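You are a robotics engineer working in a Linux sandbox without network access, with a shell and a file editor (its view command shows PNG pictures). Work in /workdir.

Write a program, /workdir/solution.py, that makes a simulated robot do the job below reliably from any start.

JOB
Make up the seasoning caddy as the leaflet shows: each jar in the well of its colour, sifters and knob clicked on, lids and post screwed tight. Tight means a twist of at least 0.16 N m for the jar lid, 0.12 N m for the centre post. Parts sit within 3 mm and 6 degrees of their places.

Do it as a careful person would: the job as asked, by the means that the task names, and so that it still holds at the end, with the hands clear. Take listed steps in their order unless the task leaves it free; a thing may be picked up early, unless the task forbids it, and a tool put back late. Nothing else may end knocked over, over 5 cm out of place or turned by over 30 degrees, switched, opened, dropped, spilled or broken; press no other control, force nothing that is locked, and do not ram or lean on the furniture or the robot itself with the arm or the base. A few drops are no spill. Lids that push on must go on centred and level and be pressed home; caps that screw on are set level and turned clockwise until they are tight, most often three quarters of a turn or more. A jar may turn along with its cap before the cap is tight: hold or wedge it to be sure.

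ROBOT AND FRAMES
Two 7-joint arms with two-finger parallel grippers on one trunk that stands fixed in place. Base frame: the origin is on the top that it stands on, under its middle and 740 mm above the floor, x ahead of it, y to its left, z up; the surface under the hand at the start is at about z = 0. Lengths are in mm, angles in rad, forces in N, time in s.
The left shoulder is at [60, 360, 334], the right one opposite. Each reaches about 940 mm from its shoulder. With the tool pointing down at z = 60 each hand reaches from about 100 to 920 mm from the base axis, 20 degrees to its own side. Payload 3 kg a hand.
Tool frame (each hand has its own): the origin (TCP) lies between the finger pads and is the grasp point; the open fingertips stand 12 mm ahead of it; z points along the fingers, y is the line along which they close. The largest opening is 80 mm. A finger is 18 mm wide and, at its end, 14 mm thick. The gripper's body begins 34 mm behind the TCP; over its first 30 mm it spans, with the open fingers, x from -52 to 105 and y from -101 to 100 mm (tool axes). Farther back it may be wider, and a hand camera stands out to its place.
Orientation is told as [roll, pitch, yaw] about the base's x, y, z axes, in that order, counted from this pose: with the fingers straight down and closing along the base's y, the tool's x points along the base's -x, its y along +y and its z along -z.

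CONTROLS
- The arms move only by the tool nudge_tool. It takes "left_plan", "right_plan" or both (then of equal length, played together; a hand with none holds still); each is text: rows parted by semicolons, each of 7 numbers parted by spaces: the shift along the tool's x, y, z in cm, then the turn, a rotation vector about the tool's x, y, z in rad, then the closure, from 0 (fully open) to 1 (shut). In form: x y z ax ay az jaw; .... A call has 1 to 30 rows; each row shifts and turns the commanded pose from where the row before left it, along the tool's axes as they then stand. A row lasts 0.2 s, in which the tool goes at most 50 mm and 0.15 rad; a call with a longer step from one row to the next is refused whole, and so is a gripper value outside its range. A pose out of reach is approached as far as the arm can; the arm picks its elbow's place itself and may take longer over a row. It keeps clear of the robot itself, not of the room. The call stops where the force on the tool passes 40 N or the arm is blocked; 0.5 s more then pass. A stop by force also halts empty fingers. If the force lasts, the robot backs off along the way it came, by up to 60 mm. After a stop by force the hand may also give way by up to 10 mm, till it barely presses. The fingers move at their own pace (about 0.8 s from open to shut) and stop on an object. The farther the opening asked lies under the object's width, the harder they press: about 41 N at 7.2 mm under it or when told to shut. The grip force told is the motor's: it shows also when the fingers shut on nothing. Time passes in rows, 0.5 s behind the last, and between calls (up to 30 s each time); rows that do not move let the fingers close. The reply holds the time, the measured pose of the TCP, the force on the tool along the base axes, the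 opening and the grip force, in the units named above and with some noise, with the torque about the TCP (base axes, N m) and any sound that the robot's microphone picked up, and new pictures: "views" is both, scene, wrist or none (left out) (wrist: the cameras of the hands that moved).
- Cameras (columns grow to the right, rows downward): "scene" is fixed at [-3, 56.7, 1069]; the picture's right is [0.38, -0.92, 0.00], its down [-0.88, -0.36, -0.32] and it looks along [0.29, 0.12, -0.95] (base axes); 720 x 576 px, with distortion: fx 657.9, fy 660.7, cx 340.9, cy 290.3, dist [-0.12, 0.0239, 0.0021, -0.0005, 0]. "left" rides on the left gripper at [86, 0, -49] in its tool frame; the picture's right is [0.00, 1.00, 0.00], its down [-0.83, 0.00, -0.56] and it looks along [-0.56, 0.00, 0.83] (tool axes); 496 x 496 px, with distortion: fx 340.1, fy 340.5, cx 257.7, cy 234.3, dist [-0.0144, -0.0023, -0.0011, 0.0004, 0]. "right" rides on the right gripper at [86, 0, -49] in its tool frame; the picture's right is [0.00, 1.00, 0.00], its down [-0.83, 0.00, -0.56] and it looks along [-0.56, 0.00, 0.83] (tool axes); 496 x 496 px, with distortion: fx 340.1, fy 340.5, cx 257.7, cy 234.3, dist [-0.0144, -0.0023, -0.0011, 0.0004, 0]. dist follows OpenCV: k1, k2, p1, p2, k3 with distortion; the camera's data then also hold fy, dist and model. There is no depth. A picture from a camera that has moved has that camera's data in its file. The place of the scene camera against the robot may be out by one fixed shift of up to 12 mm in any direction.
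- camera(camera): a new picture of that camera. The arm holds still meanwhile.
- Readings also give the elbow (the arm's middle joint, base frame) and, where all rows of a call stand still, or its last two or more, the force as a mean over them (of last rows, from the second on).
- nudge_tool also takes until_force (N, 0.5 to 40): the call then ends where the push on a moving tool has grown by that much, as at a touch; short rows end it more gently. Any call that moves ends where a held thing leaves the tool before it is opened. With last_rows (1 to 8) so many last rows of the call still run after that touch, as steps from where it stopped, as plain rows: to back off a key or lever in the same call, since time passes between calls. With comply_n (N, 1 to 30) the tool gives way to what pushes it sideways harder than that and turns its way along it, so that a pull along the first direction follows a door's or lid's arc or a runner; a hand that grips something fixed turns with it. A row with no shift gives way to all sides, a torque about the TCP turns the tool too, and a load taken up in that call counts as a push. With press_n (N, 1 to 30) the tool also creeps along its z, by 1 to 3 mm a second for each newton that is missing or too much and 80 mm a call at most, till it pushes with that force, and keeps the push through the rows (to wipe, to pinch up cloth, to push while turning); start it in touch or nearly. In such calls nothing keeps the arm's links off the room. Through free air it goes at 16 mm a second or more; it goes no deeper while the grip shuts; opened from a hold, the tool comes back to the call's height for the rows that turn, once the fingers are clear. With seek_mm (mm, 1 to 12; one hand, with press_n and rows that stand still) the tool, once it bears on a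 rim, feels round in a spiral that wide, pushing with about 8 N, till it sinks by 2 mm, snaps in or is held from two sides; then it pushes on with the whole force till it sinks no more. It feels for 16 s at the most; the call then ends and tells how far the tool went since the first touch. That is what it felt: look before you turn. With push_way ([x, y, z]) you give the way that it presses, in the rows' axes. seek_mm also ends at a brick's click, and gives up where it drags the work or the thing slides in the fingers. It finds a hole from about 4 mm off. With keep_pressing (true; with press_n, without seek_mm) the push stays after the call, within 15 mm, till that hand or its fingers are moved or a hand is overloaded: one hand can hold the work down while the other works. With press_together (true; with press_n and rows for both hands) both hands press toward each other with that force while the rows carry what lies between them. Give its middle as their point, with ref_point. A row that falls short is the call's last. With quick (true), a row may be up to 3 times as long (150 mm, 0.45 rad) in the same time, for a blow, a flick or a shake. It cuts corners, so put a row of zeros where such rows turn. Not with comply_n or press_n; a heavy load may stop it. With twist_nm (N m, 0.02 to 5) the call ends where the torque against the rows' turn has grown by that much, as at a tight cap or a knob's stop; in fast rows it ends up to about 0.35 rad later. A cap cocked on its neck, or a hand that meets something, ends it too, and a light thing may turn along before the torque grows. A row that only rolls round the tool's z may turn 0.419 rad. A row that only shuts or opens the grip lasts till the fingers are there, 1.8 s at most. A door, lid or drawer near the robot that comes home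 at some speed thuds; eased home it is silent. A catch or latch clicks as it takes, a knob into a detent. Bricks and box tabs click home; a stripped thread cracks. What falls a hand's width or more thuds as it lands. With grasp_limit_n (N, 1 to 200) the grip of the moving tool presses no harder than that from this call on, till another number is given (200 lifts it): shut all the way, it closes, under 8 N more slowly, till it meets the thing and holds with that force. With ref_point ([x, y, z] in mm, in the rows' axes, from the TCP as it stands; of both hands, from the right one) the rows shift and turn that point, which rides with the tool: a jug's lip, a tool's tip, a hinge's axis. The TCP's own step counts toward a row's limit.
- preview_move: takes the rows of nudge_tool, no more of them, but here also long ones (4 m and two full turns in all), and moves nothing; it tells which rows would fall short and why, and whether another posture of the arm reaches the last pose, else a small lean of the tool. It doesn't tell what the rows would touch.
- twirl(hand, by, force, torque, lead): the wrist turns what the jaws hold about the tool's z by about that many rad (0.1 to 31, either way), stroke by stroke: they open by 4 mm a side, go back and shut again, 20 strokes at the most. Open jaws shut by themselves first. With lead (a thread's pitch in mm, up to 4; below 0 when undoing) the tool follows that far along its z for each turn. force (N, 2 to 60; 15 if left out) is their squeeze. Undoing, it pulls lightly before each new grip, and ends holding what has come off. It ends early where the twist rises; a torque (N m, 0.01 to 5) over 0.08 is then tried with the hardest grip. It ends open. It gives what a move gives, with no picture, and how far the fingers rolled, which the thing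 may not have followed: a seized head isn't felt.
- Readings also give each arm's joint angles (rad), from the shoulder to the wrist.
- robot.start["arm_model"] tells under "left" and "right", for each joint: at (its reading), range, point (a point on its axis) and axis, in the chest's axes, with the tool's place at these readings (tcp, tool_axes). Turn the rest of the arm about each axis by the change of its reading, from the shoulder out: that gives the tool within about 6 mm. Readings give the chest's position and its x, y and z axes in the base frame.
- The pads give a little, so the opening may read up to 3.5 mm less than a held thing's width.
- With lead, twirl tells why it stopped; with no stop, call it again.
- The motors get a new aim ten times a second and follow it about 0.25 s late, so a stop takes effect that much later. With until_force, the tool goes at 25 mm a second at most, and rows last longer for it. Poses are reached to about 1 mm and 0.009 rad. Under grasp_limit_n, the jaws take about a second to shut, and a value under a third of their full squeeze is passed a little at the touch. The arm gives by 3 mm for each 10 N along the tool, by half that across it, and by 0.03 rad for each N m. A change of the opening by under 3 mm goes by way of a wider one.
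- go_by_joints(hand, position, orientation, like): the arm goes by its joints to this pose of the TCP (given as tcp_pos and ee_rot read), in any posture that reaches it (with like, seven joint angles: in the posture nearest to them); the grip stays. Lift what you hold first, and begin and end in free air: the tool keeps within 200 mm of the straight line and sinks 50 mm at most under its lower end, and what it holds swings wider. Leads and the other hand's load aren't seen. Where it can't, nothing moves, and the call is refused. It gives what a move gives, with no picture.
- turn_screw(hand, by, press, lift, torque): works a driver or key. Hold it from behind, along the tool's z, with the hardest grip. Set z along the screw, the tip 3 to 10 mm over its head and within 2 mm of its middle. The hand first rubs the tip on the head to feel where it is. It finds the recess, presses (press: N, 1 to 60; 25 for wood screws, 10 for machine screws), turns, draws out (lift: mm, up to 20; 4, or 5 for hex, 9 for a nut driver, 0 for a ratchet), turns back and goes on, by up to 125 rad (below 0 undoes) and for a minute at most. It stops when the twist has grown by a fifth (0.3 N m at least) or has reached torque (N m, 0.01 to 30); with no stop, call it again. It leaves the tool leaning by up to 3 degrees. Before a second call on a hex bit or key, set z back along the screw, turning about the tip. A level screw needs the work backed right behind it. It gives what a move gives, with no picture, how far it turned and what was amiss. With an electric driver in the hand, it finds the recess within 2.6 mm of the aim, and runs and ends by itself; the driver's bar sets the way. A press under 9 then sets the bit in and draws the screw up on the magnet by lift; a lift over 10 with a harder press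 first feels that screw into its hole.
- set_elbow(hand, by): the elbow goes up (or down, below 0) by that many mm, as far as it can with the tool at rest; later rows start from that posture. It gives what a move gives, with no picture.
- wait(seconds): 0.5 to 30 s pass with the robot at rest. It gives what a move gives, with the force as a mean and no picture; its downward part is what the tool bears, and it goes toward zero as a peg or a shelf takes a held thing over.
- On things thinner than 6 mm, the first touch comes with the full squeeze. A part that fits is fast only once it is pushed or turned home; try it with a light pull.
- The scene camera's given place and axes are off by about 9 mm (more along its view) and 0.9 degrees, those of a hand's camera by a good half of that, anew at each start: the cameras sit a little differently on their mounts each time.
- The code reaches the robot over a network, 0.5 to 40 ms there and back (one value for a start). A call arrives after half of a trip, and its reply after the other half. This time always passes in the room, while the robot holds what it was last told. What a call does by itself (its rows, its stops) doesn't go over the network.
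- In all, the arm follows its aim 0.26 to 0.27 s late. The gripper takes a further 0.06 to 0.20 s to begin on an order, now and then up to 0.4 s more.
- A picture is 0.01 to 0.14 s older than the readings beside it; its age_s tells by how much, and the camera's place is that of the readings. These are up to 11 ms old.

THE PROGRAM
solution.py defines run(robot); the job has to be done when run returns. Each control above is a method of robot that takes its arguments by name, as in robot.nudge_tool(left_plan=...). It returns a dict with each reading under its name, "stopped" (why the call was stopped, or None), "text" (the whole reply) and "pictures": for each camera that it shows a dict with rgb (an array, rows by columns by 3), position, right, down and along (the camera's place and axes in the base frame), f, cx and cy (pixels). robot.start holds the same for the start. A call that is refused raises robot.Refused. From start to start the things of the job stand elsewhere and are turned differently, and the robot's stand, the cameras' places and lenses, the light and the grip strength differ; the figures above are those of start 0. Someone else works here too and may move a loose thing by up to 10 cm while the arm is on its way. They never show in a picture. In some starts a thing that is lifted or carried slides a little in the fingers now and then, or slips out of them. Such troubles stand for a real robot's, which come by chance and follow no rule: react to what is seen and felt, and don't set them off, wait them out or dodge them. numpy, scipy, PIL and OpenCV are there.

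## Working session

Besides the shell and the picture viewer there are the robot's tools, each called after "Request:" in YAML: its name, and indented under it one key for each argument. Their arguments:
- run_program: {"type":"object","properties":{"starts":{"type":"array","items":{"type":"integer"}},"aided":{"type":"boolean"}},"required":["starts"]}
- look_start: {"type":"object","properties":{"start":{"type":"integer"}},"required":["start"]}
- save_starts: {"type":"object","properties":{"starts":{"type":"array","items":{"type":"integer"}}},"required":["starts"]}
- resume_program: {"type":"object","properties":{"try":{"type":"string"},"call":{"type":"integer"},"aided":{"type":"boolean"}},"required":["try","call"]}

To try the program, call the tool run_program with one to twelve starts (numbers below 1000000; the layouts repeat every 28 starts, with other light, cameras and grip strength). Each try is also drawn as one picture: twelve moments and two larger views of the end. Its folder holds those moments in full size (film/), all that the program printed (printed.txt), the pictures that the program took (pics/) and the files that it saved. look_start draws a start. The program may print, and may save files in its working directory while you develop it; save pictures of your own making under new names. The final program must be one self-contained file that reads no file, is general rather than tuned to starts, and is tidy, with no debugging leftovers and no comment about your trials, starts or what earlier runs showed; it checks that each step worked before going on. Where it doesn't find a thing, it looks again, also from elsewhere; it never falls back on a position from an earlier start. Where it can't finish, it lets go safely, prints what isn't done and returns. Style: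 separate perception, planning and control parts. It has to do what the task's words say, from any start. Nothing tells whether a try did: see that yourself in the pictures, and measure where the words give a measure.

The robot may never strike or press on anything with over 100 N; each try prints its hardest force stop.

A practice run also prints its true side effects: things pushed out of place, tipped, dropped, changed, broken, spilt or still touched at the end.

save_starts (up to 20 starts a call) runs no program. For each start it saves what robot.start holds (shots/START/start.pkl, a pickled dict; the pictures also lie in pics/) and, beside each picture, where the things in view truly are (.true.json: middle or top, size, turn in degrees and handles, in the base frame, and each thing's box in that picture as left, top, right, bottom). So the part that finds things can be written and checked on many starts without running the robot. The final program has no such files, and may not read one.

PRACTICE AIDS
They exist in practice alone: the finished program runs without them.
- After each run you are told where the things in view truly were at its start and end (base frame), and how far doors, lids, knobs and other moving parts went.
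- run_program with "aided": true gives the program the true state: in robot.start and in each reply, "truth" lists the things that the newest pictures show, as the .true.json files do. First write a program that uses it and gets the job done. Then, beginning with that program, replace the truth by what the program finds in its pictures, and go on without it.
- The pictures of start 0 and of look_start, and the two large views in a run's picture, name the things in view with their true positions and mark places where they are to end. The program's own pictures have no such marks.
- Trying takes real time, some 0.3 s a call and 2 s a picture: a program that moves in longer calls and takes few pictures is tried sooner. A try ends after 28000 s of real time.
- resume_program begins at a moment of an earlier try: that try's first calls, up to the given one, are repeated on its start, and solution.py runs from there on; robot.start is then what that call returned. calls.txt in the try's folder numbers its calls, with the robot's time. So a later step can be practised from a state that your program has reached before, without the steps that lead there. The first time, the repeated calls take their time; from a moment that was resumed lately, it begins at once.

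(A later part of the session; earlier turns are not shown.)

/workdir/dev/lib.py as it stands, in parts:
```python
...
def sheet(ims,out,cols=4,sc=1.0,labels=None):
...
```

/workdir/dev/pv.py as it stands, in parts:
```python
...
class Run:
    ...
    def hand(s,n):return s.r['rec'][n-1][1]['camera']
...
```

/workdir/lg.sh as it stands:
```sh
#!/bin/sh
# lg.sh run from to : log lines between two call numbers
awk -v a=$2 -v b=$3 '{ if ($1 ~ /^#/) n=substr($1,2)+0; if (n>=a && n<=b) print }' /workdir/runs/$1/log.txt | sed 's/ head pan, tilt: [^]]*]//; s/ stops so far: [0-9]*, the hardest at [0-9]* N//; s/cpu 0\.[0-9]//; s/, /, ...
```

```bash
cd /workdir; ls runs/031_start47 | head -30; cat runs/031_start47/printed.txt | head -40; ./lg.sh 031_start47 0 110 170 | head -150
```

```text
calls.txt
film
film.png
log.txt
pics
printed.txt
rec.pkl
solution.py
lacking {'sifter': 5, 'lid': 5, 'green jar': 1}
Setback: the red jar is not where it was
Setback: the red jar is not where it was
Setback: the yellow jar is not where it was
Setback: the sifter is not where it was
Setback: the sifter is not where it was
Setback: the sifter is not where it was
Setback: the sifter is not where it was
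Setback: the right arm met something
Setback: the sifter cannot be brought to its place
Stopped: the arms keep meeting things that were not seen
Not fitted: 1 x post, 1 x knob, 5 x lid, 5 x sifter
t 881.6 calls 398 cpu 347
  #1 1.6 go_by l  p=[399.7,359.4,469.9] e=[0,0,0] F=[0.4,0.5,0.4] T=[0.02,-0.04,-0.01] op=79.8 cpu 1.4
  #2 3.6 go_by r  p=[542.5,-229.7,410.0] e=[0,-0.01,-0.6] F=[-0.1,-0.4,-0.4] T=[0.03,-0.01,0.02] op=79.8 
  #3 5.4 go_by r  p=[360.0,-330.3,429.9] e=[0,0.0,-1.2] F=[0.5,-0.2,0] T=[0.04,0,-0.01] op=79.8 
  #4 camera right 
  #5 7.8 go_by r  p=[315.4,-553.0,451.1] e=[0,0.0,-1.3] F=[-0.3,0.4,0.8] T=[0.01,0.01,-0.01] op=79.8 
  #6 9.7 go_by r  p=[118.9,-695.1,469.8] e=[0,0.0,-1.4] F=[0.7,-0.4,-0.1] T=[-0.02,0.02,-0.04] op=79.8 
  #7 12.3 go_by l  p=[360.2,329.6,429.9] e=[0,0,1.2] F=[0,0.3,-0.7] T=[-0.01,-0.05,-0.02] op=79.8 
  #8 camera left 
  #9 14.5 go_by l  p=[469.3,320.7,379.9] e=[0,0.6,1.31] F=[0.2,-0.1,-0.2] T=[0.02,0.03,-0.01] op=79.8 
  #10 camera left 
  #11 16.3 go_by l  p=[240.3,269.5,380.1] e=[0,0.6,0.26] F=[-0.6,-0.1,0.4] T=[-0.01,-0.02,0.01] op=79.8 
  #12 camera left 
  #13 18.7 go_by l  p=[243.5,500.8,379.9] e=[0,0.6,0] F=[0.6,-0.4,0.1] T=[0,0.0,0.02] op=79.8 
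  #14 camera left 
  #15 20.6 go_by l  p=[487.6,436.5,379.7] e=[0,0.6,-1.05] F=[0.3,-0.5,-0.3] T=[0,-0.02,0.01] op=79.8 
  #16 camera left 
  #17 23.4 go_by l  p=[379.3,475.9,470.0] e=[0,0,0.35] F=[-1.2,-0.9,0.1] T=[0.01,-0.04,-0.02] op=79.8 
  #18 25.8 go_by r  p=[491.0,-520.7,456.1] e=[0.08,0.27,-0.82] F=[-0.8,0.6,-0.3] T=[0,-0.02,0.02] op=79.8 
  #19 28.8 go_by r  p=[520.7,-19.7,381.3] e=[0,0.6,-0.26] F=[0.1,-0.1,-0.5] T=[0.04,-0.01,0.01] op=79.8 
  #20 camera right 
  #21 31.4 go_by r  p=[234.2,37.1,381.3] e=[0,0.6,0.52] F=[-0.9,-0.7,0] T=[-0.01,-0.02,0.01] op=79.8 
  #22 camera right 
  #23 34.9 go_by r  p=[221.4,-197.3,380.7] e=[0,0.6,0.78] F=[-0.8,0,1.1] T=[-0.02,0.01,0.03] op=79.8 cpu 1.0
  #24 camera right 
  #25 37.3 go_by r  p=[521.2,-268.4,381.3] e=[0,0.6,-0.26] F=[0.5,-1.0,0.3] T=[0.03,-0.01,0.01] op=79.8 
  #26 camera right 
  #27 40.2 go_by r  p=[521.1,-518.7,381.4] e=[0,0.6,-0.26] F=[-0.2,0.4,-0.4] T=[-0.01,0.01,0.02] op=79.8 cpu 1.2
  #28 camera right 
  #29 42.5 go_by r  p=[221.4,-550.7,380.7] e=[0,0.6,-0.78] F=[-0.7,0.2,-0.3] T=[-0.01,0,0.0] op=79.8 
  #30 camera right 
FIND red jar [[256.0,212.0,56.0]]
FIND yellow jar [[112.0,229.0,48.0]]
FIND green jar []
FIND purple jar [[242.0,422.0,56.0]]
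FIND blue jar [[120.0,478.0,48.0]]
FIND post [[220.0,296.0,76.0]]
FIND knob [[128.0,132.0,14.0]]
FIND lid []
FIND sifter []
  #31 73.2 go_by l  p=[379.4,476.1,469.8] e=[0,0,0.35] F=[0.3,0.5,-0.2] T=[-0.01,0.01,0] op=79.8 cpu 90.7
  #32 76.0 go_by r  p=[438.9,-344.5,286.8] e=[0.01,0.56,-0.34] F=[0.3,-0.2,-0.8] T=[-0.02,0.02,-0.01] op=79.8 
  #33 77.9 go_by r  p=[367.5,9.5,151.5] e=[0,0.6,0] F=[1.2,0.6,0.4] T=[-0.03,-0.04,0.05] op=79.8 
  #34 camera right 
  #35 79.8 go_by r  p=[283.7,2.7,161.1] e=[0,0,0.26] F=[0,0.2,-0.1] T=[-0.02,-0.03,0] op=79.8 
  #36 camera right 
  #37 83.4 go_by r  p=[323.5,-14.1,161.6] e=[0,0,2.09] F=[-0.2,0.3,-0.3] T=[0,-0.01,0.02] op=79.8 
  #38 camera right 
  #39 87.0 go_by r  p=[472.3,-462.1,319.0] e=[-0.02,0.02,0.35] F=[-0.1,-0.5,-0.6] T=[0.01,-0.02,-0.01] op=79.8 
  #40 89.4 go_by r  p=[118.8,-694.0,470.1] e=[0,0,-1.4] F=[-0.5,0.6,0.7] T=[0,-0.01,-0.01] op=79.8 
  #41 91.9 go_by l  p=[366.7,10.1,150.4] e=[0,0.6,0] F=[1.0,0,-0.4] T=[-0.02,-0.03,-0.01] op=79.8 
  #42 camera left 
  #43 94.0 go_by l  p=[284.5,2.8,160.1] e=[0,0,0.26] F=[0,-0.2,-0.4] T=[-0.01,-0.01,0] op=79.8 
  #44 camera left 
  #45 97.6 go_by l  p=[310.1,36.5,160.3] e=[0,0,-1.57] F=[0.3,0,0.1] T=[0,0.02,-0.04] op=79.8 
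  #46 camera left 
ADVANCE jar at call 46
  #47 105.4 go_by l  p=[270.7,89.9,310.3] e=[0,0.6,-2.62] F=[-0.2,0.2,-0.8] T=[0.01,-0.01,0.01] op=79.8 cpu 6.2
  #48 camera left 
  #49 108.0 go_by l  p=[107.6,58.5,309.9] e=[0,0.6,-1.31] F=[0.5,0.5,-0.5] T=[-0.01,-0.02,0] op=79.8 
  #50 camera left 
  #51 111.2 go_by l  p=[348.2,309.2,310.1] e=[0,0.6,-1.31] F=[0.1,0.1,-0.7] T=[0,-0.02,-0.02] op=79.8 cpu 1.1
  #52 camera left 
  #53 114.3 go_by l  p=[379.7,476.3,469.7] e=[0,0.0,0.35] F=[0.4,-0.1,-0.3] T=[0,-0.03,0.02] op=79.8 cpu 1.0
  #54 117.2 go_by r  p=[386.3,-504.4,385.7] e=[0.14,0.27,-1.03] F=[-0.3,0.5,0.4] T=[-0.02,0.01,0.02] op=79.8 
  #55 119.1 go_by r  p=[378.4,-173.5,311.3] e=[0,0.6,-0.78] F=[0.5,0.6,-0.1] T=[-0.03,-0.03,-0.05] op=79.8 
  #56 camera right 
  #57 121.9 go_by r  p=[158.7,-124.5,311.6] e=[0,0.6,0] F=[-0.3,-0.6,0.6] T=[0,0.0,0.01] op=79.8 
  #58 camera right 
FIND green jar [[474.0,332.0,22.0]]
ADVANCE jar at call 58
MOVE red jar right from [256.6 212.1  55.6] to seat [238.   10.2  10. ] cost 3.3
  #59 134.6 nudge1 r  p=[158.8,-124.5,311.6] e=[0,0.6,0] F=[0,1.6,0.4] T=[0,0.0,-0.06] op=59.3 cpu 11.6
  #60 136.4 go_by r  p=[265.2,20.0,242.4] e=[0.03,0.18,0.43] F=[-0.1,0.1,0] T=[0,0.04,-0.02] op=59.3 
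  #61 138.0 go_by r  p=[251.0,203.0,131.8] e=[0,-0.2,1.03] F=[0.4,-0.7,0.1] T=[0.01,0.01,0.01] op=59.3 
  #62 camera right 
CONFIRM red jar False grades [-0.06,-0.11] moved [0. 0. 0.] at [256.6 212.1  55.6] err [ 0.6 -0.9 -0.4] tilt 0:0
RECOVER the red jar is not where it was
ADVANCE jar at call 62
  #63 144.1 go_by r  p=[272.7,212.3,162.8] e=[0,0.3,0] F=[-0.3,0.4,-0.3] T=[0.01,0.02,-0.02] op=59.3 cpu 4.4
  #64 camera right 
  #65 148.2 go_by r  p=[280.6,198.2,160.9] e=[0,0,2.62] F=[0.3,-0.3,-0.3] T=[-0.01,0.01,0.02] op=59.3 
  #66 camera right 
FIND red jar []
  #67 152.0 go_by r  p=[296.0,280.2,247.0] e=[0,0,-2.09] F=[0.1,0.1,-0.7] T=[0.01,-0.02,0] op=59.3 
  #68 camera right 
FIND red jar []
  #69 158.0 go_by r  p=[191.8,100.5,333.8] e=[0,0,1.05] F=[-0.4,-0.9,-0.3] T=[-0.05,-0.03,0.03] op=59.3 
  #70 camera right 
FIND red jar []
  #71 163.9 go_by r  p=[464.9,-190.8,386.6] e=[-0.01,0,0.23] F=[-0.2,-0.2,-0.1] T=[-0.01,0.02,0.03] op=59.3 cpu 3.7
  #72 166.0 go_by r  p=[404.5,-548.0,432.8] e=[-0.01,0,-0.58] F=[-1.4,0.7,-0.5] T=[-0.03,-0.04,0.01] op=59.3 
  #73 168.1 go_by r  p=[118.7,-694.8,470.0] e=[0,0.0,-1.39] F=[-0.3,-0.1,0] T=[0.02,-0.02,-0.02] op=59.3 
  #74 170.1 go_by l  p=[389.1,159.0,310.3] e=[0,0.6,0.52] F=[0.6,-0.1,0.4] T=[-0.01,0.02,0] op=79.8 
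  #75 camera left 
  #76 171.8 go_by l  p=[157.8,125.2,310.2] e=[0,0.6,0] F=[-0.2,-0.3,0.3] T=[0.04,-0.02,0.02] op=79.8 
  #77 camera left 
  #78 175.4 go_by l  p=[399.0,376.2,310.5] e=[0,0.6,0] F=[0.7,0.3,1.0] T=[-0.03,0,0.02] op=79.8 cpu 1.7
  #79 camera left 
  #80 178.5 go_by l  p=[379.5,476.1,470.3] e=[0,0,0.35] F=[-0.8,-0.4,0.6] T=[0.02,0.01,-0.01] op=79.8 cpu 1.6
  #81 181.4 go_by r  p=[386.7,-504.5,386.2] e=[0.14,0.27,-1.03] F=[-0.3,0.4,0.4] T=[0.03,0,0.0] op=59.3 
  #82 183.3 go_by r  p=[378.0,-173.8,311.3] e=[0,0.6,-0.78] F=[-0.6,0.1,-0.9] T=[0.02,0.04,0.03] op=59.3 
  #83 camera right 
  #84 186.2 go_by r  p=[159.5,-124.7,311.9] e=[0,0.6,0] F=[-0.7,0,0.1] T=[-0.01,-0.01,0.01] op=59.3 
  #85 camera right 
FIND red jar [[256.0,213.0,56.0]]
ADVANCE jar at call 85
MOVE red jar right from [256.1 212.8  55.6] to seat [238.   10.2  10. ] cost 3.3
  #86 200.7 go_by r  p=[260.3,26.4,250.8] e=[-0.15,0.26,-0.31] F=[0.1,-0.8,-0.2] T=[-0.01,-0.02,0] op=59.3 cpu 12.6
  #87 202.4 go_by r  p=[265.2,207.6,131.6] e=[0,0.2,-0.5] F=[0.5,0.1,-0.3] T=[0.03,-0.01,-0.03] op=59.3 
  #88 camera right 
CONFIRM red jar False grades [0.06,-0.06] moved [0. 0. 0.] at [256.1 212.8  55.6] err [ 0.1 -0.2 -0.4] tilt 0:0
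RECOVER the red jar is not where it was
ADVANCE jar at call 88
  #89 208.7 go_by r  p=[270.0,205.1,163.3] e=[0,0.3,-0.52] F=[0.2,0.1,1.4] T=[-0.02,0.01,-0.01] op=59.3 cpu 5.1
  #90 camera right 
  #91 212.8 go_by r  p=[269.9,189.5,161.7] e=[0,0.0,2.09] F=[0.1,0.1,0] T=[-0.01,0.01,-0.02] op=59.3 
  #92 camera right 
FIND red jar []
  #93 216.0 go_by r  p=[565.7,-185.9,294.6] e=[-0.02,0.01,0.92] F=[0.1,0.3,-0.9] T=[0.02,0.03,0] op=59.3 cpu 1.0
  #94 218.2 go_by r  p=[445.1,-588.5,400.0] e=[-0.02,0.01,-0.24] F=[-0.3,0.4,0.8] T=[-0.01,-0.01,0] op=59.3 
  #95 220.3 go_by r  p=[119.0,-694.4,470.2] e=[0,0,-1.4] F=[-0.3,-0.7,-0.7] T=[-0.02,0.05,0.03] op=59.3 
  #96 222.9 go_by l  p=[414.7,304.1,174.4] e=[0.01,1.2,0.53] F=[0.6,0.2,-0.1] T=[0.01,-0.01,0] op=79.8 
  #97 camera left 
FIND red jar [[256.0,213.0,55.0]]
ADVANCE jar at call 97
MOVE red jar left from [255.8 212.5  55.5] to seat [238.   10.2  10. ] cost 3.9
  #98 234.6 nudge1 l  p=[414.3,304.3,174.4] e=[0.01,1.2,0.53] F=[0.3,0.6,-0.3] T=[0.01,-0.03,0.02] op=59.0 cpu 10.7
  #99 235.8 go_by l  p=[389.0,283.6,179.8] e=[0.05,1.05,0.41] F=[-0.5,0.4,-0.3] T=[0,-0.04,-0.02] op=59.0 
  #100 237.8 go_by l  p=[274.4,201.2,128.6] e=[0,0.39,-0.54] F=[0.1,0.2,-0.4] T=[0,-0.02,0] op=59.0 
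  #101 camera left 
CONFIRM red jar True grades [0.48,0.41,0.27,0.23] moved [-0.1  0.1 -0.1] at [255.7 212.7  55.4] err [-0.3 -0.3 -0.6] tilt 0:0
  #102 241.8 nudge15 l {'until_force': 5} p=[254.8,212.6,77.7] e=[0,0.4,-0.52] F=[-0.1,-0.4,0.3] T=[0.04,-0.01,-0.03] op=59.0 
  #103 243.2 nudge1 l  p=[254.9,212.6,77.7] e=[0,0.4,-0.52] F=[0,-0.8,0.5] T=[0,0.0,-0.02] op=43.7 
  #104 camera left 
HELD red jar support [0.61] best 0.61 change [ 0.2  0.1 -0.2  0.2 -0.2 -0.1] given err [-0.5  0.4 -0.6] tilt 0:0 seen err [-0.4  0.4 -0.4] tilt 0:0
  #105 244.7 nudge4 l  p=[254.8,212.6,120.4] e=[0,0.4,-0.52] F=[0.2,0,-1.0] T=[-0.02,0.02,0.01] op=43.7 
  #106 246.3 go_by l  p=[270.3,119.6,248.4] e=[0.02,0.39,-1.04] F=[-0.2,-0.3,-1.6] T=[0.02,0.02,0] op=43.7 
  #107 247.9 go_by l  p=[237.7,10.2,121.7] e=[0,0.4,-1.57] F=[0.1,-0.1,-0.5] T=[-0.03,0,-0.04] op=43.7 
  #108 camera left 
HELD red jar support [0.64] best 0.64 change [ 0.1 -0.  -0.  -0.   0.  -0. ] given err [-0.2  0.4 -0.4] tilt 1:0 seen err [-0.2  0.5 -0.3] tilt 1:0
CONFIRM caddy True grades [0.77,0.83] moved [-0. -0. -0.] at [309.9  10.1  20. ] err [-0.1  0.1 -0. ] tilt 0:0
  #109 249.9 go_by l  p=[238.2,10.4,119.9] e=[0,0.4,-1.57] F=[-0.2,-0.4,-1.1] T=[0,-0.02,-0.02] op=43.7 cpu 1.2
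  #110 254.2 nudge22 l {'until_force': 6} p=[237.2,11.0,79.9] e=[0,0.41,-1.57] F=[-0.3,-0.7,-0.5] T=[-0.03,-0.03,-0.02] op=43.7  stopped in row 19 (left hand): force chan
LOWERED to [-0.6  0.5 -0.1]
```

```bash
cd /workdir; cat dev/bench.py; cat dev/pv.py; cat dev/lib.py; cat dev/re.py; cat dev/why.py
```

```text
# survey perception on recorded pictures of any layout
from dev.p9 import *
from dev.pv import Run, truth0
import dev.lib as L
def data(s):
    if isinstance(s,int) and s in FILES:
        d,cams,A=setup(s)
        for v in A:mask(v)
        return cams,[v for v in A if v.tag in('start','side','survey')],[v for v in A if v.tag=='caddy'],d['truth']
    f=s if isinstance(s,str) else glob.glob(f'/workdir/runs/01[34]_start{s}')[0].split('/')[-1]
    R=Run(f);end=min(R.r['check'][0]['call'],90);ns=[n for n in R.file if n<=end]
    for c in R.cams.values():c.error=np.zeros(6)
    A=[R.view(n) for n in ns];T=[]
    for t in [t for n in ns for t in R.r['rec'][n-1][2].get('truth',[])]:
        if not any(u['name']==t['name'] and length(np.array(u['centre'])-t['centre'])<9 for u in T):T.append(t)
    return R.cams,[v for v in A if v.given[2,3]>350],[v for v in A if v.given[2,3]<=350],T
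def bench(s):
    cams,V,C,T=data(s);T=[t for t in T if t['name'] in NAME];FITS=[]
    def near(p):
        c=[t for t in T if NAME[t['name']]==p.name]
        return min(c,key=lambda t:length(p.middle-t['centre'])) if c else {'centre':[9e3,0,0],'tilt':0}
    def ident(*a):
        v,p=I0(*a)
        if p and not under_stand(p.middle) and not any(overlap(p,q) for q in S.parts):FITS.append((p.kind,v-max(0,length(p.middle-S.caddy.middle)-620)/400,length(p.middle-near(p)['centre'])))
        return v,p
    L.identify=ident
    S=Scene(np.array([[550.,500,300,50]]),np.random.default_rng(0));t=time.process_time()
    align_cameras(V,list(cams.values()));S.map_table(V);S.map_leaflets(V)
    if not S.find_caddy(V):print('NO CADDY',s);return
    for n in SEARCH_ORDER:S.find(n,V)
    S.map_clutter(V)
    for v in C:v.fixed_depth=v.depth_with(balls_at(S.leaflets,8))
    S.calibrate(V+C,list(cams.values()));out=[];E=[]
    for p in S.parts:
        m=near(p);e=p.middle-m['centre']+[0,0,.6];E.append(length(e))
        if length(e)>3 or abs(np.degrees(lean(p.pose))-m['tilt'])>4:out.append(f"{p.name} {e.round(0)} {np.degrees(lean(p.pose)):.0f}:{m['tilt']}")
    print('==',s,f'cpu {time.process_time()-t:.0f} med {np.median(E):.1f}',{n:S.lacking(n) for n in NEEDED if S.lacking(n)} or '',' | '.join(out),flush=True)
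    pickle.dump(FITS,open(f'/tmp/fits_{os.environ.get("TAG","")}_{s}.pkl','wb'))
I0=L.identify
if __name__=='__main__':
    import os
    for s in sys.argv[1:]:bench(int(s) if s.isdigit() else s)
# views of a real run, by my call number
from dev.rec import *
class Run:
    def __init__(s,folder):
        s.r=rec(folder);s.folder=folder
        files=sorted([f for f in glob.glob(f'/workdir/runs/{folder}/pics/*.png') if not os.path.basename(f).startswith('000')],key=lambda f:int(os.path.basename(f).split('_')[0]))
        calls=[i+1 for i,(c,k,rep) in enumerate(s.r['rec']) if c=='camera' and rep]
        assert len(files)==len(calls),(len(files),len(calls))
        s.file=dict(zip(calls,files));s.call={int(os.path.basename(f).split('_')[0]):c for c,f in s.file.items()}
        s.cams={h:Camera(*v) for h,v in s.r['check'][-1]['cams'].items()}
    def state(s,n):return next((rep for c,k,rep in s.r['rec'][:n][::-1] if rep and 'left_tcp_pos' in rep),s.r['start'])
    def hand(s,n):return s.r['rec'][n-1][1]['camera']
    def tool(s,n,h=None):
        h=h or s.hand(n);st=s.state(n);return pose_from_reading(st[h+'_tcp_pos'],st[h+'_ee_rot'])
    def truth(s,n,name):return [t for t in s.r['rec'][n-1][2].get('truth',[]) if NAME.get(t['name'])==name]
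    def scene(s,n):
        st=[c for c in s.r['check'] if c['call']<=n][-1];sc=Scene(np.zeros((1,4)),np.random.default_rng(0))
        class J:scene=sc;cameras={}
        restore(J,st,s.r['sums']);return sc
    def view(s,n):
        h=s.hand(n);p=dict(s.r['rec'][n-1][2]['pictures'][h]);p['rgb']=cv2.imread(s.file[n])[...,::-1]
        v=View(p,s.cams[h],s.tool(n));st=s.state(n);o=other_hand(h)
        B=lambda h:np.concatenate([ARMS[h].balls(np.array(st[h+'_joint angles']))[0],carry_balls(s.tool(n,h),hand_balls(st[h+'_opening']))])
        v.fixed_depth=v.depth_with(np.concatenate([B(h)[-2*len(FINGER_BALLS):]+[0,0,0,2],B(o),balls_at(STAND[::3],10)]))
        return v
def overlay(v,parts,half=90,sc=2,gamma=0.55,depth=None,cols=((0,255,0),(255,0,0),(0,255,255))):
    c=np.int32(v.pixels(place(inverse(v.pose),parts[0].middle[None]))[0][0])
    im=cv2.getRectSubPix(np.uint8(255*(v.rgb/255.)**gamma),(2*half,2*half),(float(c[0])-.5,float(c[1])-.5));im=cv2.resize(im,None,fx=sc,fy=sc,interpolation=cv2.INTER_CUBIC)
    for p,col in zip(parts,cols):
        a,b=visible_edges(p.shape,p.pose,v,v.fixed_depth if depth is None else depth)
        if len(a):
            for u in (v.pixels((a+b)/2)[0]-c+half+.5)*sc-.5:cv2.circle(im,tuple(np.int32(u*16).tolist()),12,col,-1,cv2.LINE_AA,4)
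    return im
import sys,glob,pickle,os,time,json
_src=''.join(open(f).read() for f in sorted(glob.glob('/workdir/src/s*.py')))
open('/tmp/sol_mod.py','w').write(_src)
exec(compile(_src,'/tmp/sol_mod.py','exec'))
np.set_printoptions(precision=2,suppress=True,linewidth=170)
def load(path):
    d=pickle.load(open(path,'rb'))
    for v in d['views']:
        p=v['pic']
        if 'png' in p:p['rgb']=cv2.imdecode(p.pop('png'),1)
    return d
def sheet(ims,out,cols=4,sc=1.0,labels=None):
    ims=[cv2.resize(np.ascontiguousarray(i[...,::-1]),None,fx=sc,fy=sc,interpolation=cv2.INTER_AREA if sc<1 else cv2.INTER_CUBIC) for i in ims]
    H=max(i.shape[0] for i in ims);W=max(i.shape[1] for i in ims);rows=(len(ims)+cols-1)//cols
    M=np.zeros((rows*H,cols*W,3),np.uint8)
    for k,i in enumerate(ims):
        if labels:cv2.putText(i,str(labels[k]),(4,14),0,0.45,(0,255,255),1)
        M[k//cols*H:k//cols*H+i.shape[0],k%cols*W:k%cols*W+i.shape[1]]=i
    cv2.imwrite(out,M,[1,90])
# restore a real run's state at an advance into the dry harness
from dev.dry import *
def at(folder,call):
    r=rec(folder);st=[c for c in r['check'] if c['call']<=call][-1]
    start=pickle.load(open('/workdir/shots/0/start.pkl','rb'));R=Fake(start)
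    R.q={h:np.array(st['joints'][h]) for h in HANDS};R.op={h:60. for h in HANDS};R.start={**start,**R.reply()}
    patch()
    job=Job(R);restore(job,st,r['sums']);job.cruise=CRUISE;job.parked=set(st['parked']);job.planner.rest=dict(st['rest'])
    co=job.carry_out
    def carry(m):R.kind=m.part.kind;print('MOVE',m.part.name,m.pick.hand,round(m.cost,1),len(m.puts));co(m)
    job.carry_out=carry
    return job
from dev.dry import *
def top(scene,out=None,sc=0.55):
    im=np.full((int(950*sc),int(1900*sc),3),255,np.uint8);y0=scene.caddy.pose[1,3]
    def px(p):return np.int32(np.c_[(y0+950-p[:,1])*sc,(800-p[:,0])*sc])
    def dots(P,c,r=1):
        for u in px(P):cv2.circle(im,tuple(map(int,u)),r,c,-1)
    dots(scene.table.cells[scene.floor.ravel()>0],(230,230,200),3);dots(scene.leaflets,(170,170,170));dots(scene.clutter,(0,140,255),2);dots(STAND[STAND[:,2]<141],(90,90,90))
    C=dict(red=(0,0,255),yellow=(0,200,220),green=(0,160,0),purple=(200,0,160),blue=(255,60,0),lid=(0,0,0),sifter=(200,150,150),post=(30,60,120),knob=(30,60,120),caddy=(120,170,220))
    for p in scene.parts:dots(p.cloud(),C[p.name.split()[0]])
    for h in HANDS:
        for r in UPRIGHT_REACH:cv2.circle(im,tuple(map(int,px(SHOULDER[h][None])[0])),int(r*sc),(200,220,200))
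    b,l,r=scene.walls;cv2.polylines(im,[px(np.array([[b,-1200],[b,l],[-100,l]]))],False,(0,0,0))
    if out:cv2.imwrite(out,im)
    return im
def arm_parts(room,joints):
    links,tool=room.arm.balls(joints)
    hand=carry_balls(tool,np.r_[HAND_BALLS[::2],HAND_BALLS[-3:-2],[(0,40,0,12),(0,-40,0,12)]])
    column=links[...,LINK_OF_BALL<=1,:];moving,outer=links[...,LINK_OF_BALL>=2,:],links[...,LINK_OF_BALL>=4,:]
    return dict(things=room.gap(moving),table=(moving[...,2]-moving[...,3]).min(-1),outcol=ball_gap(outer,column),handcol=ball_gap(hand,column),
      handarm=ball_gap(hand,links[...,(LINK_OF_BALL>=2)&(LINK_OF_BALL<=4),:]),other=ball_gap(np.concatenate([moving,hand],-2),room.other))
def why(job,part,style,without=None,cramped=False):
    pl=job.planner;print(part.name,style,part.middle.round(),'lean',np.degrees(lean(part.pose)).round(),'axis',part.pose[:3,2],'radii',[round(length(part.middle[:2]-SHOULDER[h][:2])) for h in HANDS])
    grasps=grasps_of(part.name,style);without=without or [part]
    for hand in HANDS:
        room,opening=pl.room(hand,without),OPENING[part.kind]
        if part.shape.square:ways=grid(np.arange(4)*TURN/4,[0,.3,-.3] if cramped else [0],range(len(grasps)))
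        else:ways=grid(np.arctan2(part.pose[2,1],part.pose[2,0])+np.arange(24)*TURN/24,[0],range(len(grasps)))
        exact=part.pose@rot_z(ways[:,0]+ways[:,1])@np.array([g.tool for g in grasps])[ways[:,2].astype(int)]
        tools=clear_of_floor(exact,part);lift=(tools-exact)[:,2,3]
        gaps=room.hand_gap(tools[:,None]@shift(-UP*np.linspace(0,APPROACH,4)[:,None]),opening).min(1)
        a=(lift<(4.5 if part.kind=='sifter' else 8))&(tools[:,2,2]<-.35);b=a&(gaps>1.5)
        idx,q=room.arm.postures(tools);ik=np.zeros(len(tools),bool);ik[idx]=True
        c,_=room.best_postures(tools)
        hs=pl.holds(hand,part,grasps,without,cramped=cramped)
        print('  ',hand,'n',len(tools),'down',a.sum(),'gap',b.sum(),'maxgap(ik)',gaps[a&ik].max().round(1) if (a&ik).any() else None,'ik',(a&ik).sum(),(b&ik).sum(),'free',(a&np.isfinite(c)).sum(),(b&np.isfinite(c)).sum(),'holds',[round(h.grasp.tilt,1) for h in hs])
        sel=b[idx]
        if sel.any() and not (b&np.isfinite(c)).any():
            g=room.arm_gap(q[sel]);i=g.argmax();print('      best arm gap',g[i].round(),{k:int(v) for k,v in arm_parts(room,q[sel][i]).items()},q[sel][i])
def save(job,n):
    s=job.scene
    pickle.dump(dict(parts=[(p.name,p.pose,s.parts.index(p.base) if p.base else None) for p in s.parts],leaflets=s.leaflets,clutter=s.clutter,walls=s.walls,near_walls=s.near_walls,
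      cams={h:(c.mount,c.error,c.cast) for h,c in job.cameras.items()}),open(f'/tmp/stuck{n}.pkl','wb'))
def stuck(n):
    start=pickle.load(open(f'/workdir/shots/{n%100}/start.pkl','rb'));R=Fake(start);patch()
    job=Job(R);restore(job,pickle.load(open(f'/tmp/stuck{n}.pkl','rb')),SC[n%100][1]);job.cruise=CRUISE;job.park('left');job.park('right');return job
def explain(job):
    kind=next((k for k in STEPS if job.scene.open_seats(k)),None)
    for p in job.scene.parts:
        if p.kind==kind and not p.base:
            why(job,p,'wide');why(job,p,'low',cramped=True)
            if not p.stands and kind in('jar','post'):why(job,p,'across',cramped=True)
    for s in job.scene.open_seats(kind) if kind else[]:
        print('SEAT',end=' ');why(job,Part(s.name,s.pose),'fitting',s.base.stack())
if __name__=='__main__':
    L.PATIENCE=0
    for n in map(int,sys.argv[1:]):
        job=dry(n,False);top(job.scene,f'/tmp/top{n}.png');save(job,n);explain(job)
```

View /workdir/runs/031_start47/film.png

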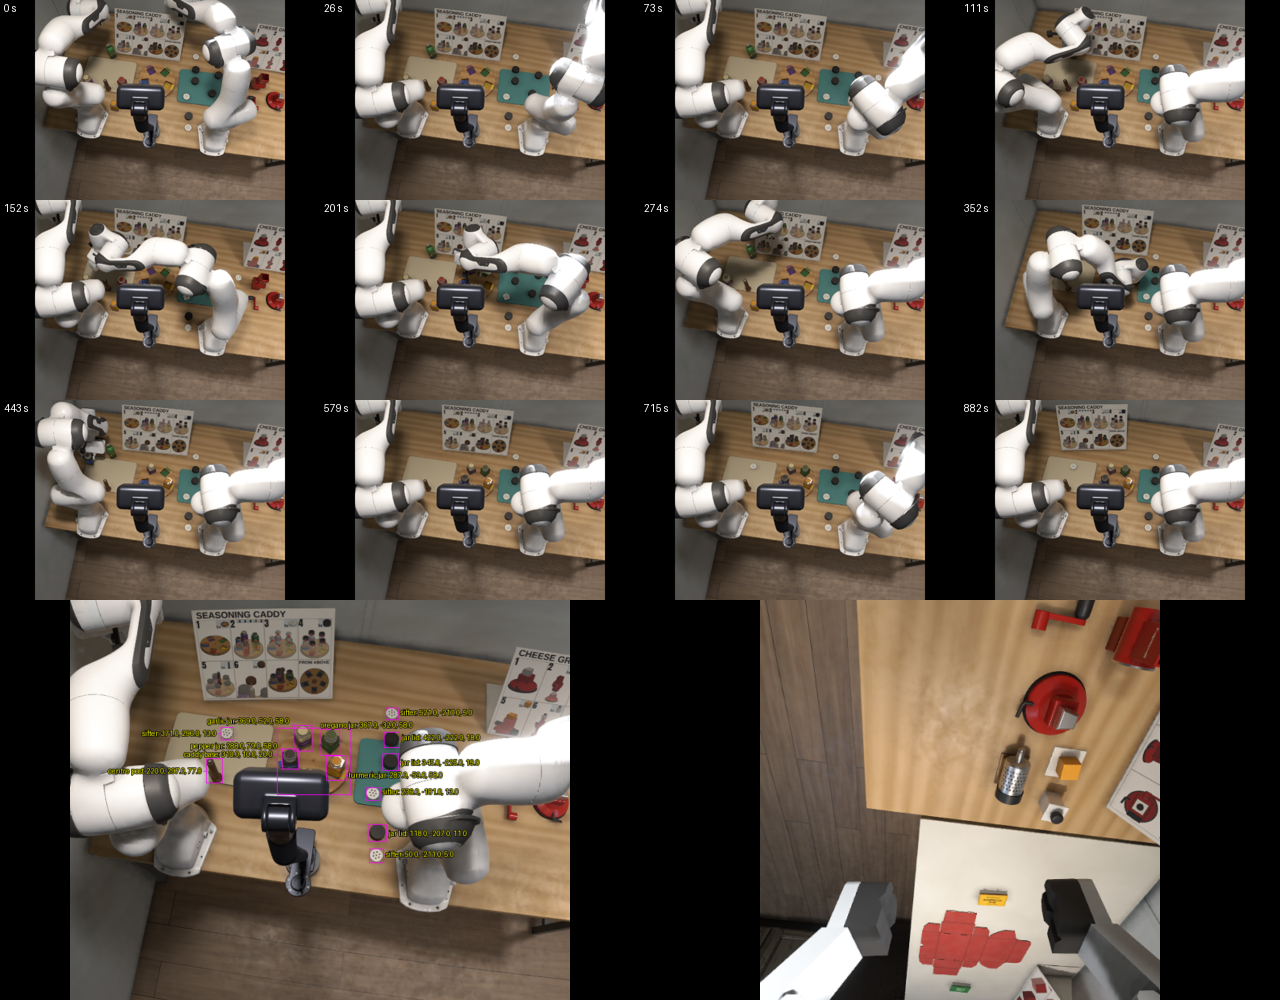

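```bash
cd /workdir; export OMP_NUM_THREADS=1 OPENBLAS_NUM_THREADS=1; cat > dev/t1.py <<'E'
from dev.pv import *
R=Run('031_start47')
ns=[n for n in R.file if n<=62]
print(ns)
for c in R.r['check'][:1]:print(c['cams'], c['walls'])
sheet([cv2.imread(R.file[n])[...,::-1] for n in ns[:20]],'/tmp/a.jpg',5,0.6,[f'{n} {R.hand(n)}' for n in ns])
E
python -m dev.t1
```

```text
[4, 8, 10, 12, 14, 16, 20, 22, 24, 26, 28, 30, 34, 36, 38, 42, 44, 46, 48, 50, 52, 56, 58, 62]
{'left': (array([[  0.  ,  -0.83,  -0.56,  85.9 ],
       [  1.  ,   0.  ,  -0.  ,  -0.1 ],
       [  0.  ,  -0.56,   0.83, -48.8 ],
       [  0.  ,   0.  ,   0.  ,   1.  ]]), array([ 2.14, -4.3 ,  5.77, -0.  , -0.01,  0.  ]), array([-0.  , -0.02])), 'right': (array([[  0.  ,  -0.83,  -0.56,  85.6 ],
       [  1.  ,   0.  ,  -0.  ,  -0.1 ],
       [  0.  ,  -0.56,   0.83, -47.8 ],
       [  0.  ,   0.  ,   0.  ,   1.  ]]), array([ 0.41,  0.91,  0.7 , -0.  , -0.  ,  0.02]), array([0.04, 0.15]))} [  996.   632. -1300.]
```

View /tmp/a.jpg

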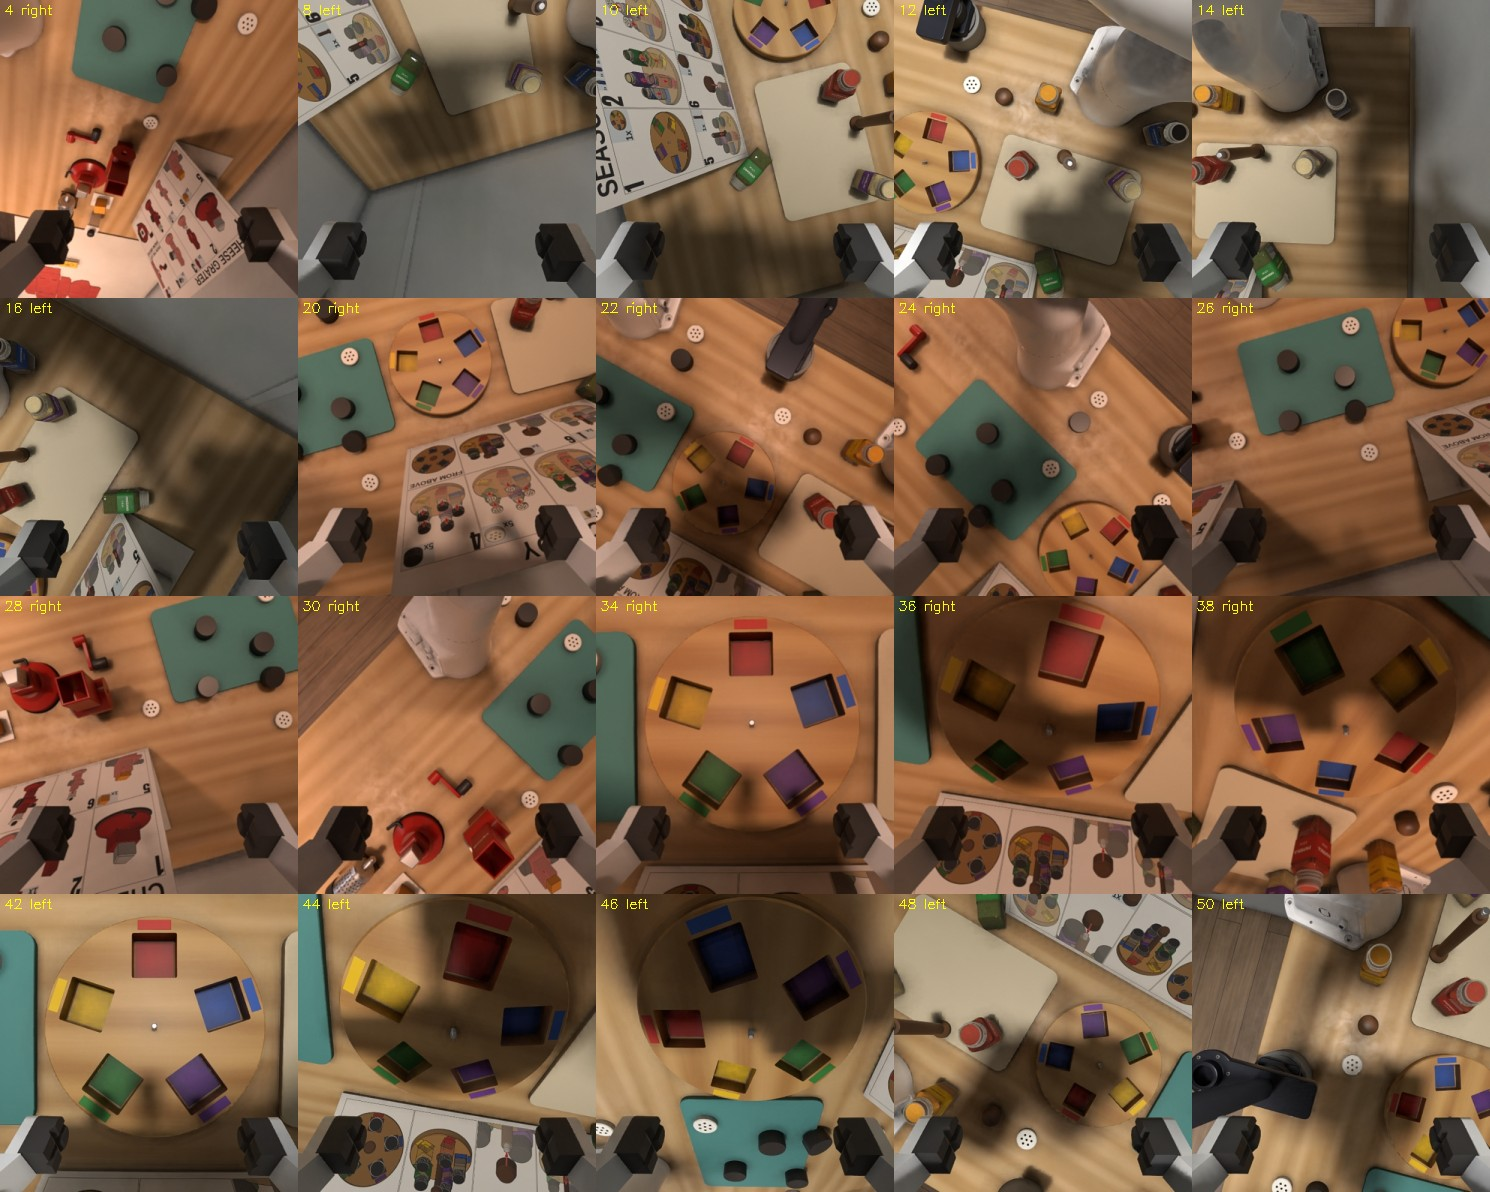

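```bash
cd /workdir; ls shots | tr '\n' ' '; ls shots/0 shots/0/pics; sed -n 1,45p src/s2a_view.py | sed -n 22,45p; cat > dev/t1.py <<'E'
from dev.pv import *
for f in sorted(glob.glob('/workdir/runs/0*/rec.pkl')):
    f=f.split('/')[-2]
    try:
        r=rec(f);c=r['check'][0]['cams'];print(f,c['left'][2],c['right'][2])
    except Exception as e:pass
E
python -m dev.t1 | tail -50
```

```text
0 1 10 11 12 13 14 15 16 17 18 19 2 20 21 22 23 24 25 26 27 3 4 5 6 7 8 9 shots/0:
pics
start.pkl

shots/0/pics:
000_left.json
000_left.png
000_left.true.json
000_right.json
000_right.png
000_right.true.json
000_scene.json
000_scene.png
000_scene.true.json
class View:
    """One picture of a hand's camera, freed of distortion; `tool` is the hand's pose at the time."""

    def __init__(self, picture, camera, tool):
        self.camera, self.given = camera, tool @ camera.mount
        self.focal = np.array([picture["f"], picture.get("fy", picture["f"])])
        self.centre = np.array([picture["cx"], picture["cy"]])
        matrix = np.diag([*self.focal, 1])
        matrix[:2, 2] = self.centre
        self.size = np.array(picture["rgb"].shape[1::-1])
        maps = cv2.initUndistortRectifyMap(matrix, np.array(picture.get("dist", np.zeros(5)), float), None, matrix,
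                                           self.size.tolist(), cv2.CV_32FC1)
        self.rgb = cv2.remap(np.ascontiguousarray(picture["rgb"], np.uint8), *maps, cv2.INTER_CUBIC,
                             borderMode=cv2.BORDER_REPLICATE)
        self.fixed_depth = np.full(self.size[::-1] // 2 + 1, np.inf, np.float32)

    @property
    def pose(self):
        return self.given @ twist(self.camera.error)

    def pixels(self, seen):
        """Pixels of points in the camera's frame, and whether they are in the picture."""
        pixels = seen[..., :2] / np.maximum(seen[..., 2:], 1) * self.focal + self.centre
        inside = ((pixels > 3) & (pixels < self.size - 4)).all(-1) & (seen[..., 2] > 20)
013_start16 [-0.   -0.05] [-0.05  0.  ]
013_start17 [0.02 0.  ] [-0.03  0.04]
013_start19 [ 0.03 -0.07] [ 0.01 -0.01]
013_start2 [0.01 0.  ] [-0.03  0.05]
013_start20 [-0.01 -0.03] [-0.04  0.02]
013_start4 [-0.03  0.04] [-0.03  0.09]
013_start5 [ 0.02 -0.03] [-0.05  0.04]
013_start9 [-0.02 -0.02] [-0.04  0.03]
014_start23 [-0.03 -0.  ] [-0.04  0.06]
014_start24 [ 0.04 -0.04] [ 0.01 -0.01]
014_start25 [-0.01 -0.02] [-0.05  0.06]
014_start26 [ 0.01 -0.02] [0.01 0.03]
015_start12 [-0.    0.04] [-0.03  0.08]
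015_start9 [-0.02 -0.02] [-0.04  0.03]
016_start12 [-0.    0.04] [-0.03  0.08]
016_start9 [-0.02 -0.02] [-0.04  0.03]
021_start9 None None
022_start1 [ 0.06 -0.07] [ 0.05 -0.03]
022_start9 [-0.02 -0.02] [-0.04  0.03]
023_start9 None None
024_start0 [ 0.   -0.02] [-0.    0.01]
024_start11 [ 0.02 -0.04] [-0.01  0.02]
024_start13 [ 0.01 -0.02] [-0.01  0.  ]
024_start18 [ 0.03 -0.06] [-0.   -0.01]
024_start22 [-0.01  0.05] [0.03 0.03]
024_start24 [ 0.04 -0.04] [ 0.01 -0.01]
024_start26 [ 0.01 -0.02] [0.02 0.03]
024_start27 [ 0.01 -0.04] [-0.01  0.01]
024_start3 [-0.   -0.06] [-0.01 -0.02]
024_start4 [-0.03  0.04] [-0.03  0.09]
024_start6 [-0.   -0.06] [-0.04 -0.01]
024_start8 [ 0.02 -0.03] [0.   0.02]
025_start24 None None
025_start4 None None
026_start27 [ 0.01 -0.04] [-0.01  0.01]
028_start11 [ 0.01 -0.04] [-0.01  0.01]
029_start27 [ 0.01 -0.04] [-0.01  0.01]
030_start27 [ 0.01 -0.04] [-0.01  0.01]
031_start30 [-0.02 -0.03] [-0.02  0.02]
031_start33 [ 0.02 -0.05] [-0.02  0.02]
031_start34 [ 0.02 -0.05] [-0.06  0.01]
031_start35 [ 0.01 -0.01] [0.03 0.02]
031_start38 [ 0.02 -0.02] [0.03 0.  ]
031_start39 [-0.04 -0.04] [-0.01 -0.03]
031_start40 [-0.03 -0.02] [-0.05  0.03]
031_start42 [ 0.04 -0.07] [ 0.   -0.01]
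031_start44 [ 0.03 -0.04] [-0.    0.02]
031_start47 [-0.   -0.02] [0.04 0.15]
031_start52 [-0.01  0.  ] [-0.04  0.06]
031_start54 [ 0.03 -0.08] [-0.01 -0.01]
```

Request:
save_starts:
  starts: [47,100,101,102,103,104,105,106,107,108,109,110,111,112,113,114,115,116,117,118]

```text
shots/47: start.pkl, pics/000_scene.true.json, pics/000_right.true.json, pics/000_left.true.json
shots/100: start.pkl, pics/000_scene.true.json, pics/000_right.true.json, pics/000_left.true.json
shots/101: start.pkl, pics/000_scene.true.json, pics/000_right.true.json, pics/000_left.true.json
shots/102: start.pkl, pics/000_scene.true.json, pics/000_right.true.json, pics/000_left.true.json
shots/103: start.pkl, pics/000_scene.true.json, pics/000_right.true.json, pics/000_left.true.json
shots/104: start.pkl, pics/000_scene.true.json, pics/000_right.true.json, pics/000_left.true.json
shots/105: start.pkl, pics/000_scene.true.json, pics/000_right.true.json, pics/000_left.true.json
shots/106: start.pkl, pics/000_scene.true.json, pics/000_right.true.json, pics/000_left.true.json
shots/107: start.pkl, pics/000_scene.true.json, pics/000_right.true.json, pics/000_left.true.json
shots/108: start.pkl, pics/000_scene.true.json, pics/000_right.true.json, pics/000_left.true.json
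shots/109: start.pkl, pics/000_scene.true.json, pics/000_right.true.json, pics/000_left.true.json
shots/110: start.pkl, pics/000_scene.true.json, pics/000_right.true.json, pics/000_left.true.json
shots/111: start.pkl, pics/000_scene.true.json, pics/000_right.true.json, pics/000_left.true.json
shots/112: start.pkl, pics/000_scene.true.json, pics/000_right.true.json, pics/000_left.true.json
shots/113: start.pkl, pics/000_scene.true.json, pics/000_right.true.json, pics/000_left.true.json
shots/114: start.pkl, pics/000_scene.true.json, pics/000_right.true.json, pics/000_left.true.json
shots/115: start.pkl, pics/000_scene.true.json, pics/000_right.true.json, pics/000_left.true.json
shots/116: start.pkl, pics/000_scene.true.json, pics/000_right.true.json, pics/000_left.true.json
shots/117: start.pkl, pics/000_scene.true.json, pics/000_right.true.json, pics/000_left.true.json
shots/118: start.pkl, pics/000_scene.true.json, pics/000_right.true.json, pics/000_left.true.json
```

Request:
save_starts:
  starts: [119,120,121,122,123,124,125,126,127,128,129,130,131,132,133,134,135,136,137,138]

```text
shots/119: start.pkl, pics/000_scene.true.json, pics/000_right.true.json, pics/000_left.true.json
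shots/120: start.pkl, pics/000_scene.true.json, pics/000_right.true.json, pics/000_left.true.json
shots/121: start.pkl, pics/000_scene.true.json, pics/000_right.true.json, pics/000_left.true.json
shots/122: start.pkl, pics/000_scene.true.json, pics/000_right.true.json, pics/000_left.true.json
shots/123: start.pkl, pics/000_scene.true.json, pics/000_right.true.json, pics/000_left.true.json
shots/124: start.pkl, pics/000_scene.true.json, pics/000_right.true.json, pics/000_left.true.json
shots/125: start.pkl, pics/000_scene.true.json, pics/000_right.true.json, pics/000_left.true.json
shots/126: start.pkl, pics/000_scene.true.json, pics/000_right.true.json, pics/000_left.true.json
shots/127: start.pkl, pics/000_scene.true.json, pics/000_right.true.json, pics/000_left.true.json
shots/128: start.pkl, pics/000_scene.true.json, pics/000_right.true.json, pics/000_left.true.json
shots/129: start.pkl, pics/000_scene.true.json, pics/000_right.true.json, pics/000_left.true.json
shots/130: start.pkl, pics/000_scene.true.json, pics/000_right.true.json, pics/000_left.true.json
shots/131: start.pkl, pics/000_scene.true.json, pics/000_right.true.json, pics/000_left.true.json
shots/132: start.pkl, pics/000_scene.true.json, pics/000_right.true.json, pics/000_left.true.json
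shots/133: start.pkl, pics/000_scene.true.json, pics/000_right.true.json, pics/000_left.true.json
shots/134: start.pkl, pics/000_scene.true.json, pics/000_right.true.json, pics/000_left.true.json
shots/135: start.pkl, pics/000_scene.true.json, pics/000_right.true.json, pics/000_left.true.json
shots/136: start.pkl, pics/000_scene.true.json, pics/000_right.true.json, pics/000_left.true.json
shots/137: start.pkl, pics/000_scene.true.json, pics/000_right.true.json, pics/000_left.true.json
shots/138: start.pkl, pics/000_scene.true.json, pics/000_right.true.json, pics/000_left.true.json
```

Request:
save_starts:
  starts: [139,140,141,142,143,144,145,146,147,148,149,150,151,152,153,154,155,156,157,158]

```text
shots/139: start.pkl, pics/000_scene.true.json, pics/000_right.true.json, pics/000_left.true.json
shots/140: start.pkl, pics/000_scene.true.json, pics/000_right.true.json, pics/000_left.true.json
shots/141: start.pkl, pics/000_scene.true.json, pics/000_right.true.json, pics/000_left.true.json
shots/142: start.pkl, pics/000_scene.true.json, pics/000_right.true.json, pics/000_left.true.json
shots/143: start.pkl, pics/000_scene.true.json, pics/000_right.true.json, pics/000_left.true.json
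shots/144: start.pkl, pics/000_scene.true.json, pics/000_right.true.json, pics/000_left.true.json
shots/145: start.pkl, pics/000_scene.true.json, pics/000_right.true.json, pics/000_left.true.json
shots/146: start.pkl, pics/000_scene.true.json, pics/000_right.true.json, pics/000_left.true.json
shots/147: start.pkl, pics/000_scene.true.json, pics/000_right.true.json, pics/000_left.true.json
shots/148: start.pkl, pics/000_scene.true.json, pics/000_right.true.json, pics/000_left.true.json
shots/149: start.pkl, pics/000_scene.true.json, pics/000_right.true.json, pics/000_left.true.json
shots/150: start.pkl, pics/000_scene.true.json, pics/000_right.true.json, pics/000_left.true.json
shots/151: start.pkl, pics/000_scene.true.json, pics/000_right.true.json, pics/000_left.true.json
shots/152: start.pkl, pics/000_scene.true.json, pics/000_right.true.json, pics/000_left.true.json
shots/153: start.pkl, pics/000_scene.true.json, pics/000_right.true.json, pics/000_left.true.json
shots/154: start.pkl, pics/000_scene.true.json, pics/000_right.true.json, pics/000_left.true.json
shots/155: start.pkl, pics/000_scene.true.json, pics/000_right.true.json, pics/000_left.true.json
shots/156: start.pkl, pics/000_scene.true.json, pics/000_right.true.json, pics/000_left.true.json
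shots/157: start.pkl, pics/000_scene.true.json, pics/000_right.true.json, pics/000_left.true.json
shots/158: start.pkl, pics/000_scene.true.json, pics/000_right.true.json, pics/000_left.true.json
```

Request:
save_starts:
  starts: [159,160,161,162,163,164,165,166,167,168,169,170,171,172,173,174,175,176,177,178]

```text
shots/159: start.pkl, pics/000_scene.true.json, pics/000_right.true.json, pics/000_left.true.json
shots/160: start.pkl, pics/000_scene.true.json, pics/000_right.true.json, pics/000_left.true.json
shots/161: start.pkl, pics/000_scene.true.json, pics/000_right.true.json, pics/000_left.true.json
shots/162: start.pkl, pics/000_scene.true.json, pics/000_right.true.json, pics/000_left.true.json
shots/163: start.pkl, pics/000_scene.true.json, pics/000_right.true.json, pics/000_left.true.json
shots/164: start.pkl, pics/000_scene.true.json, pics/000_right.true.json, pics/000_left.true.json
shots/165: start.pkl, pics/000_scene.true.json, pics/000_right.true.json, pics/000_left.true.json
shots/166: start.pkl, pics/000_scene.true.json, pics/000_right.true.json, pics/000_left.true.json
shots/167: start.pkl, pics/000_scene.true.json, pics/000_right.true.json, pics/000_left.true.json
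shots/168: start.pkl, pics/000_scene.true.json, pics/000_right.true.json, pics/000_left.true.json
shots/169: start.pkl, pics/000_scene.true.json, pics/000_right.true.json, pics/000_left.true.json
shots/170: start.pkl, pics/000_scene.true.json, pics/000_right.true.json, pics/000_left.true.json
shots/171: start.pkl, pics/000_scene.true.json, pics/000_right.true.json, pics/000_left.true.json
shots/172: start.pkl, pics/000_scene.true.json, pics/000_right.true.json, pics/000_left.true.json
shots/173: start.pkl, pics/000_scene.true.json, pics/000_right.true.json, pics/000_left.true.json
shots/174: start.pkl, pics/000_scene.true.json, pics/000_right.true.json, pics/000_left.true.json
shots/175: start.pkl, pics/000_scene.true.json, pics/000_right.true.json, pics/000_left.true.json
shots/176: start.pkl, pics/000_scene.true.json, pics/000_right.true.json, pics/000_left.true.json
shots/177: start.pkl, pics/000_scene.true.json, pics/000_right.true.json, pics/000_left.true.json
shots/178: start.pkl, pics/000_scene.true.json, pics/000_right.true.json, pics/000_left.true.json
```

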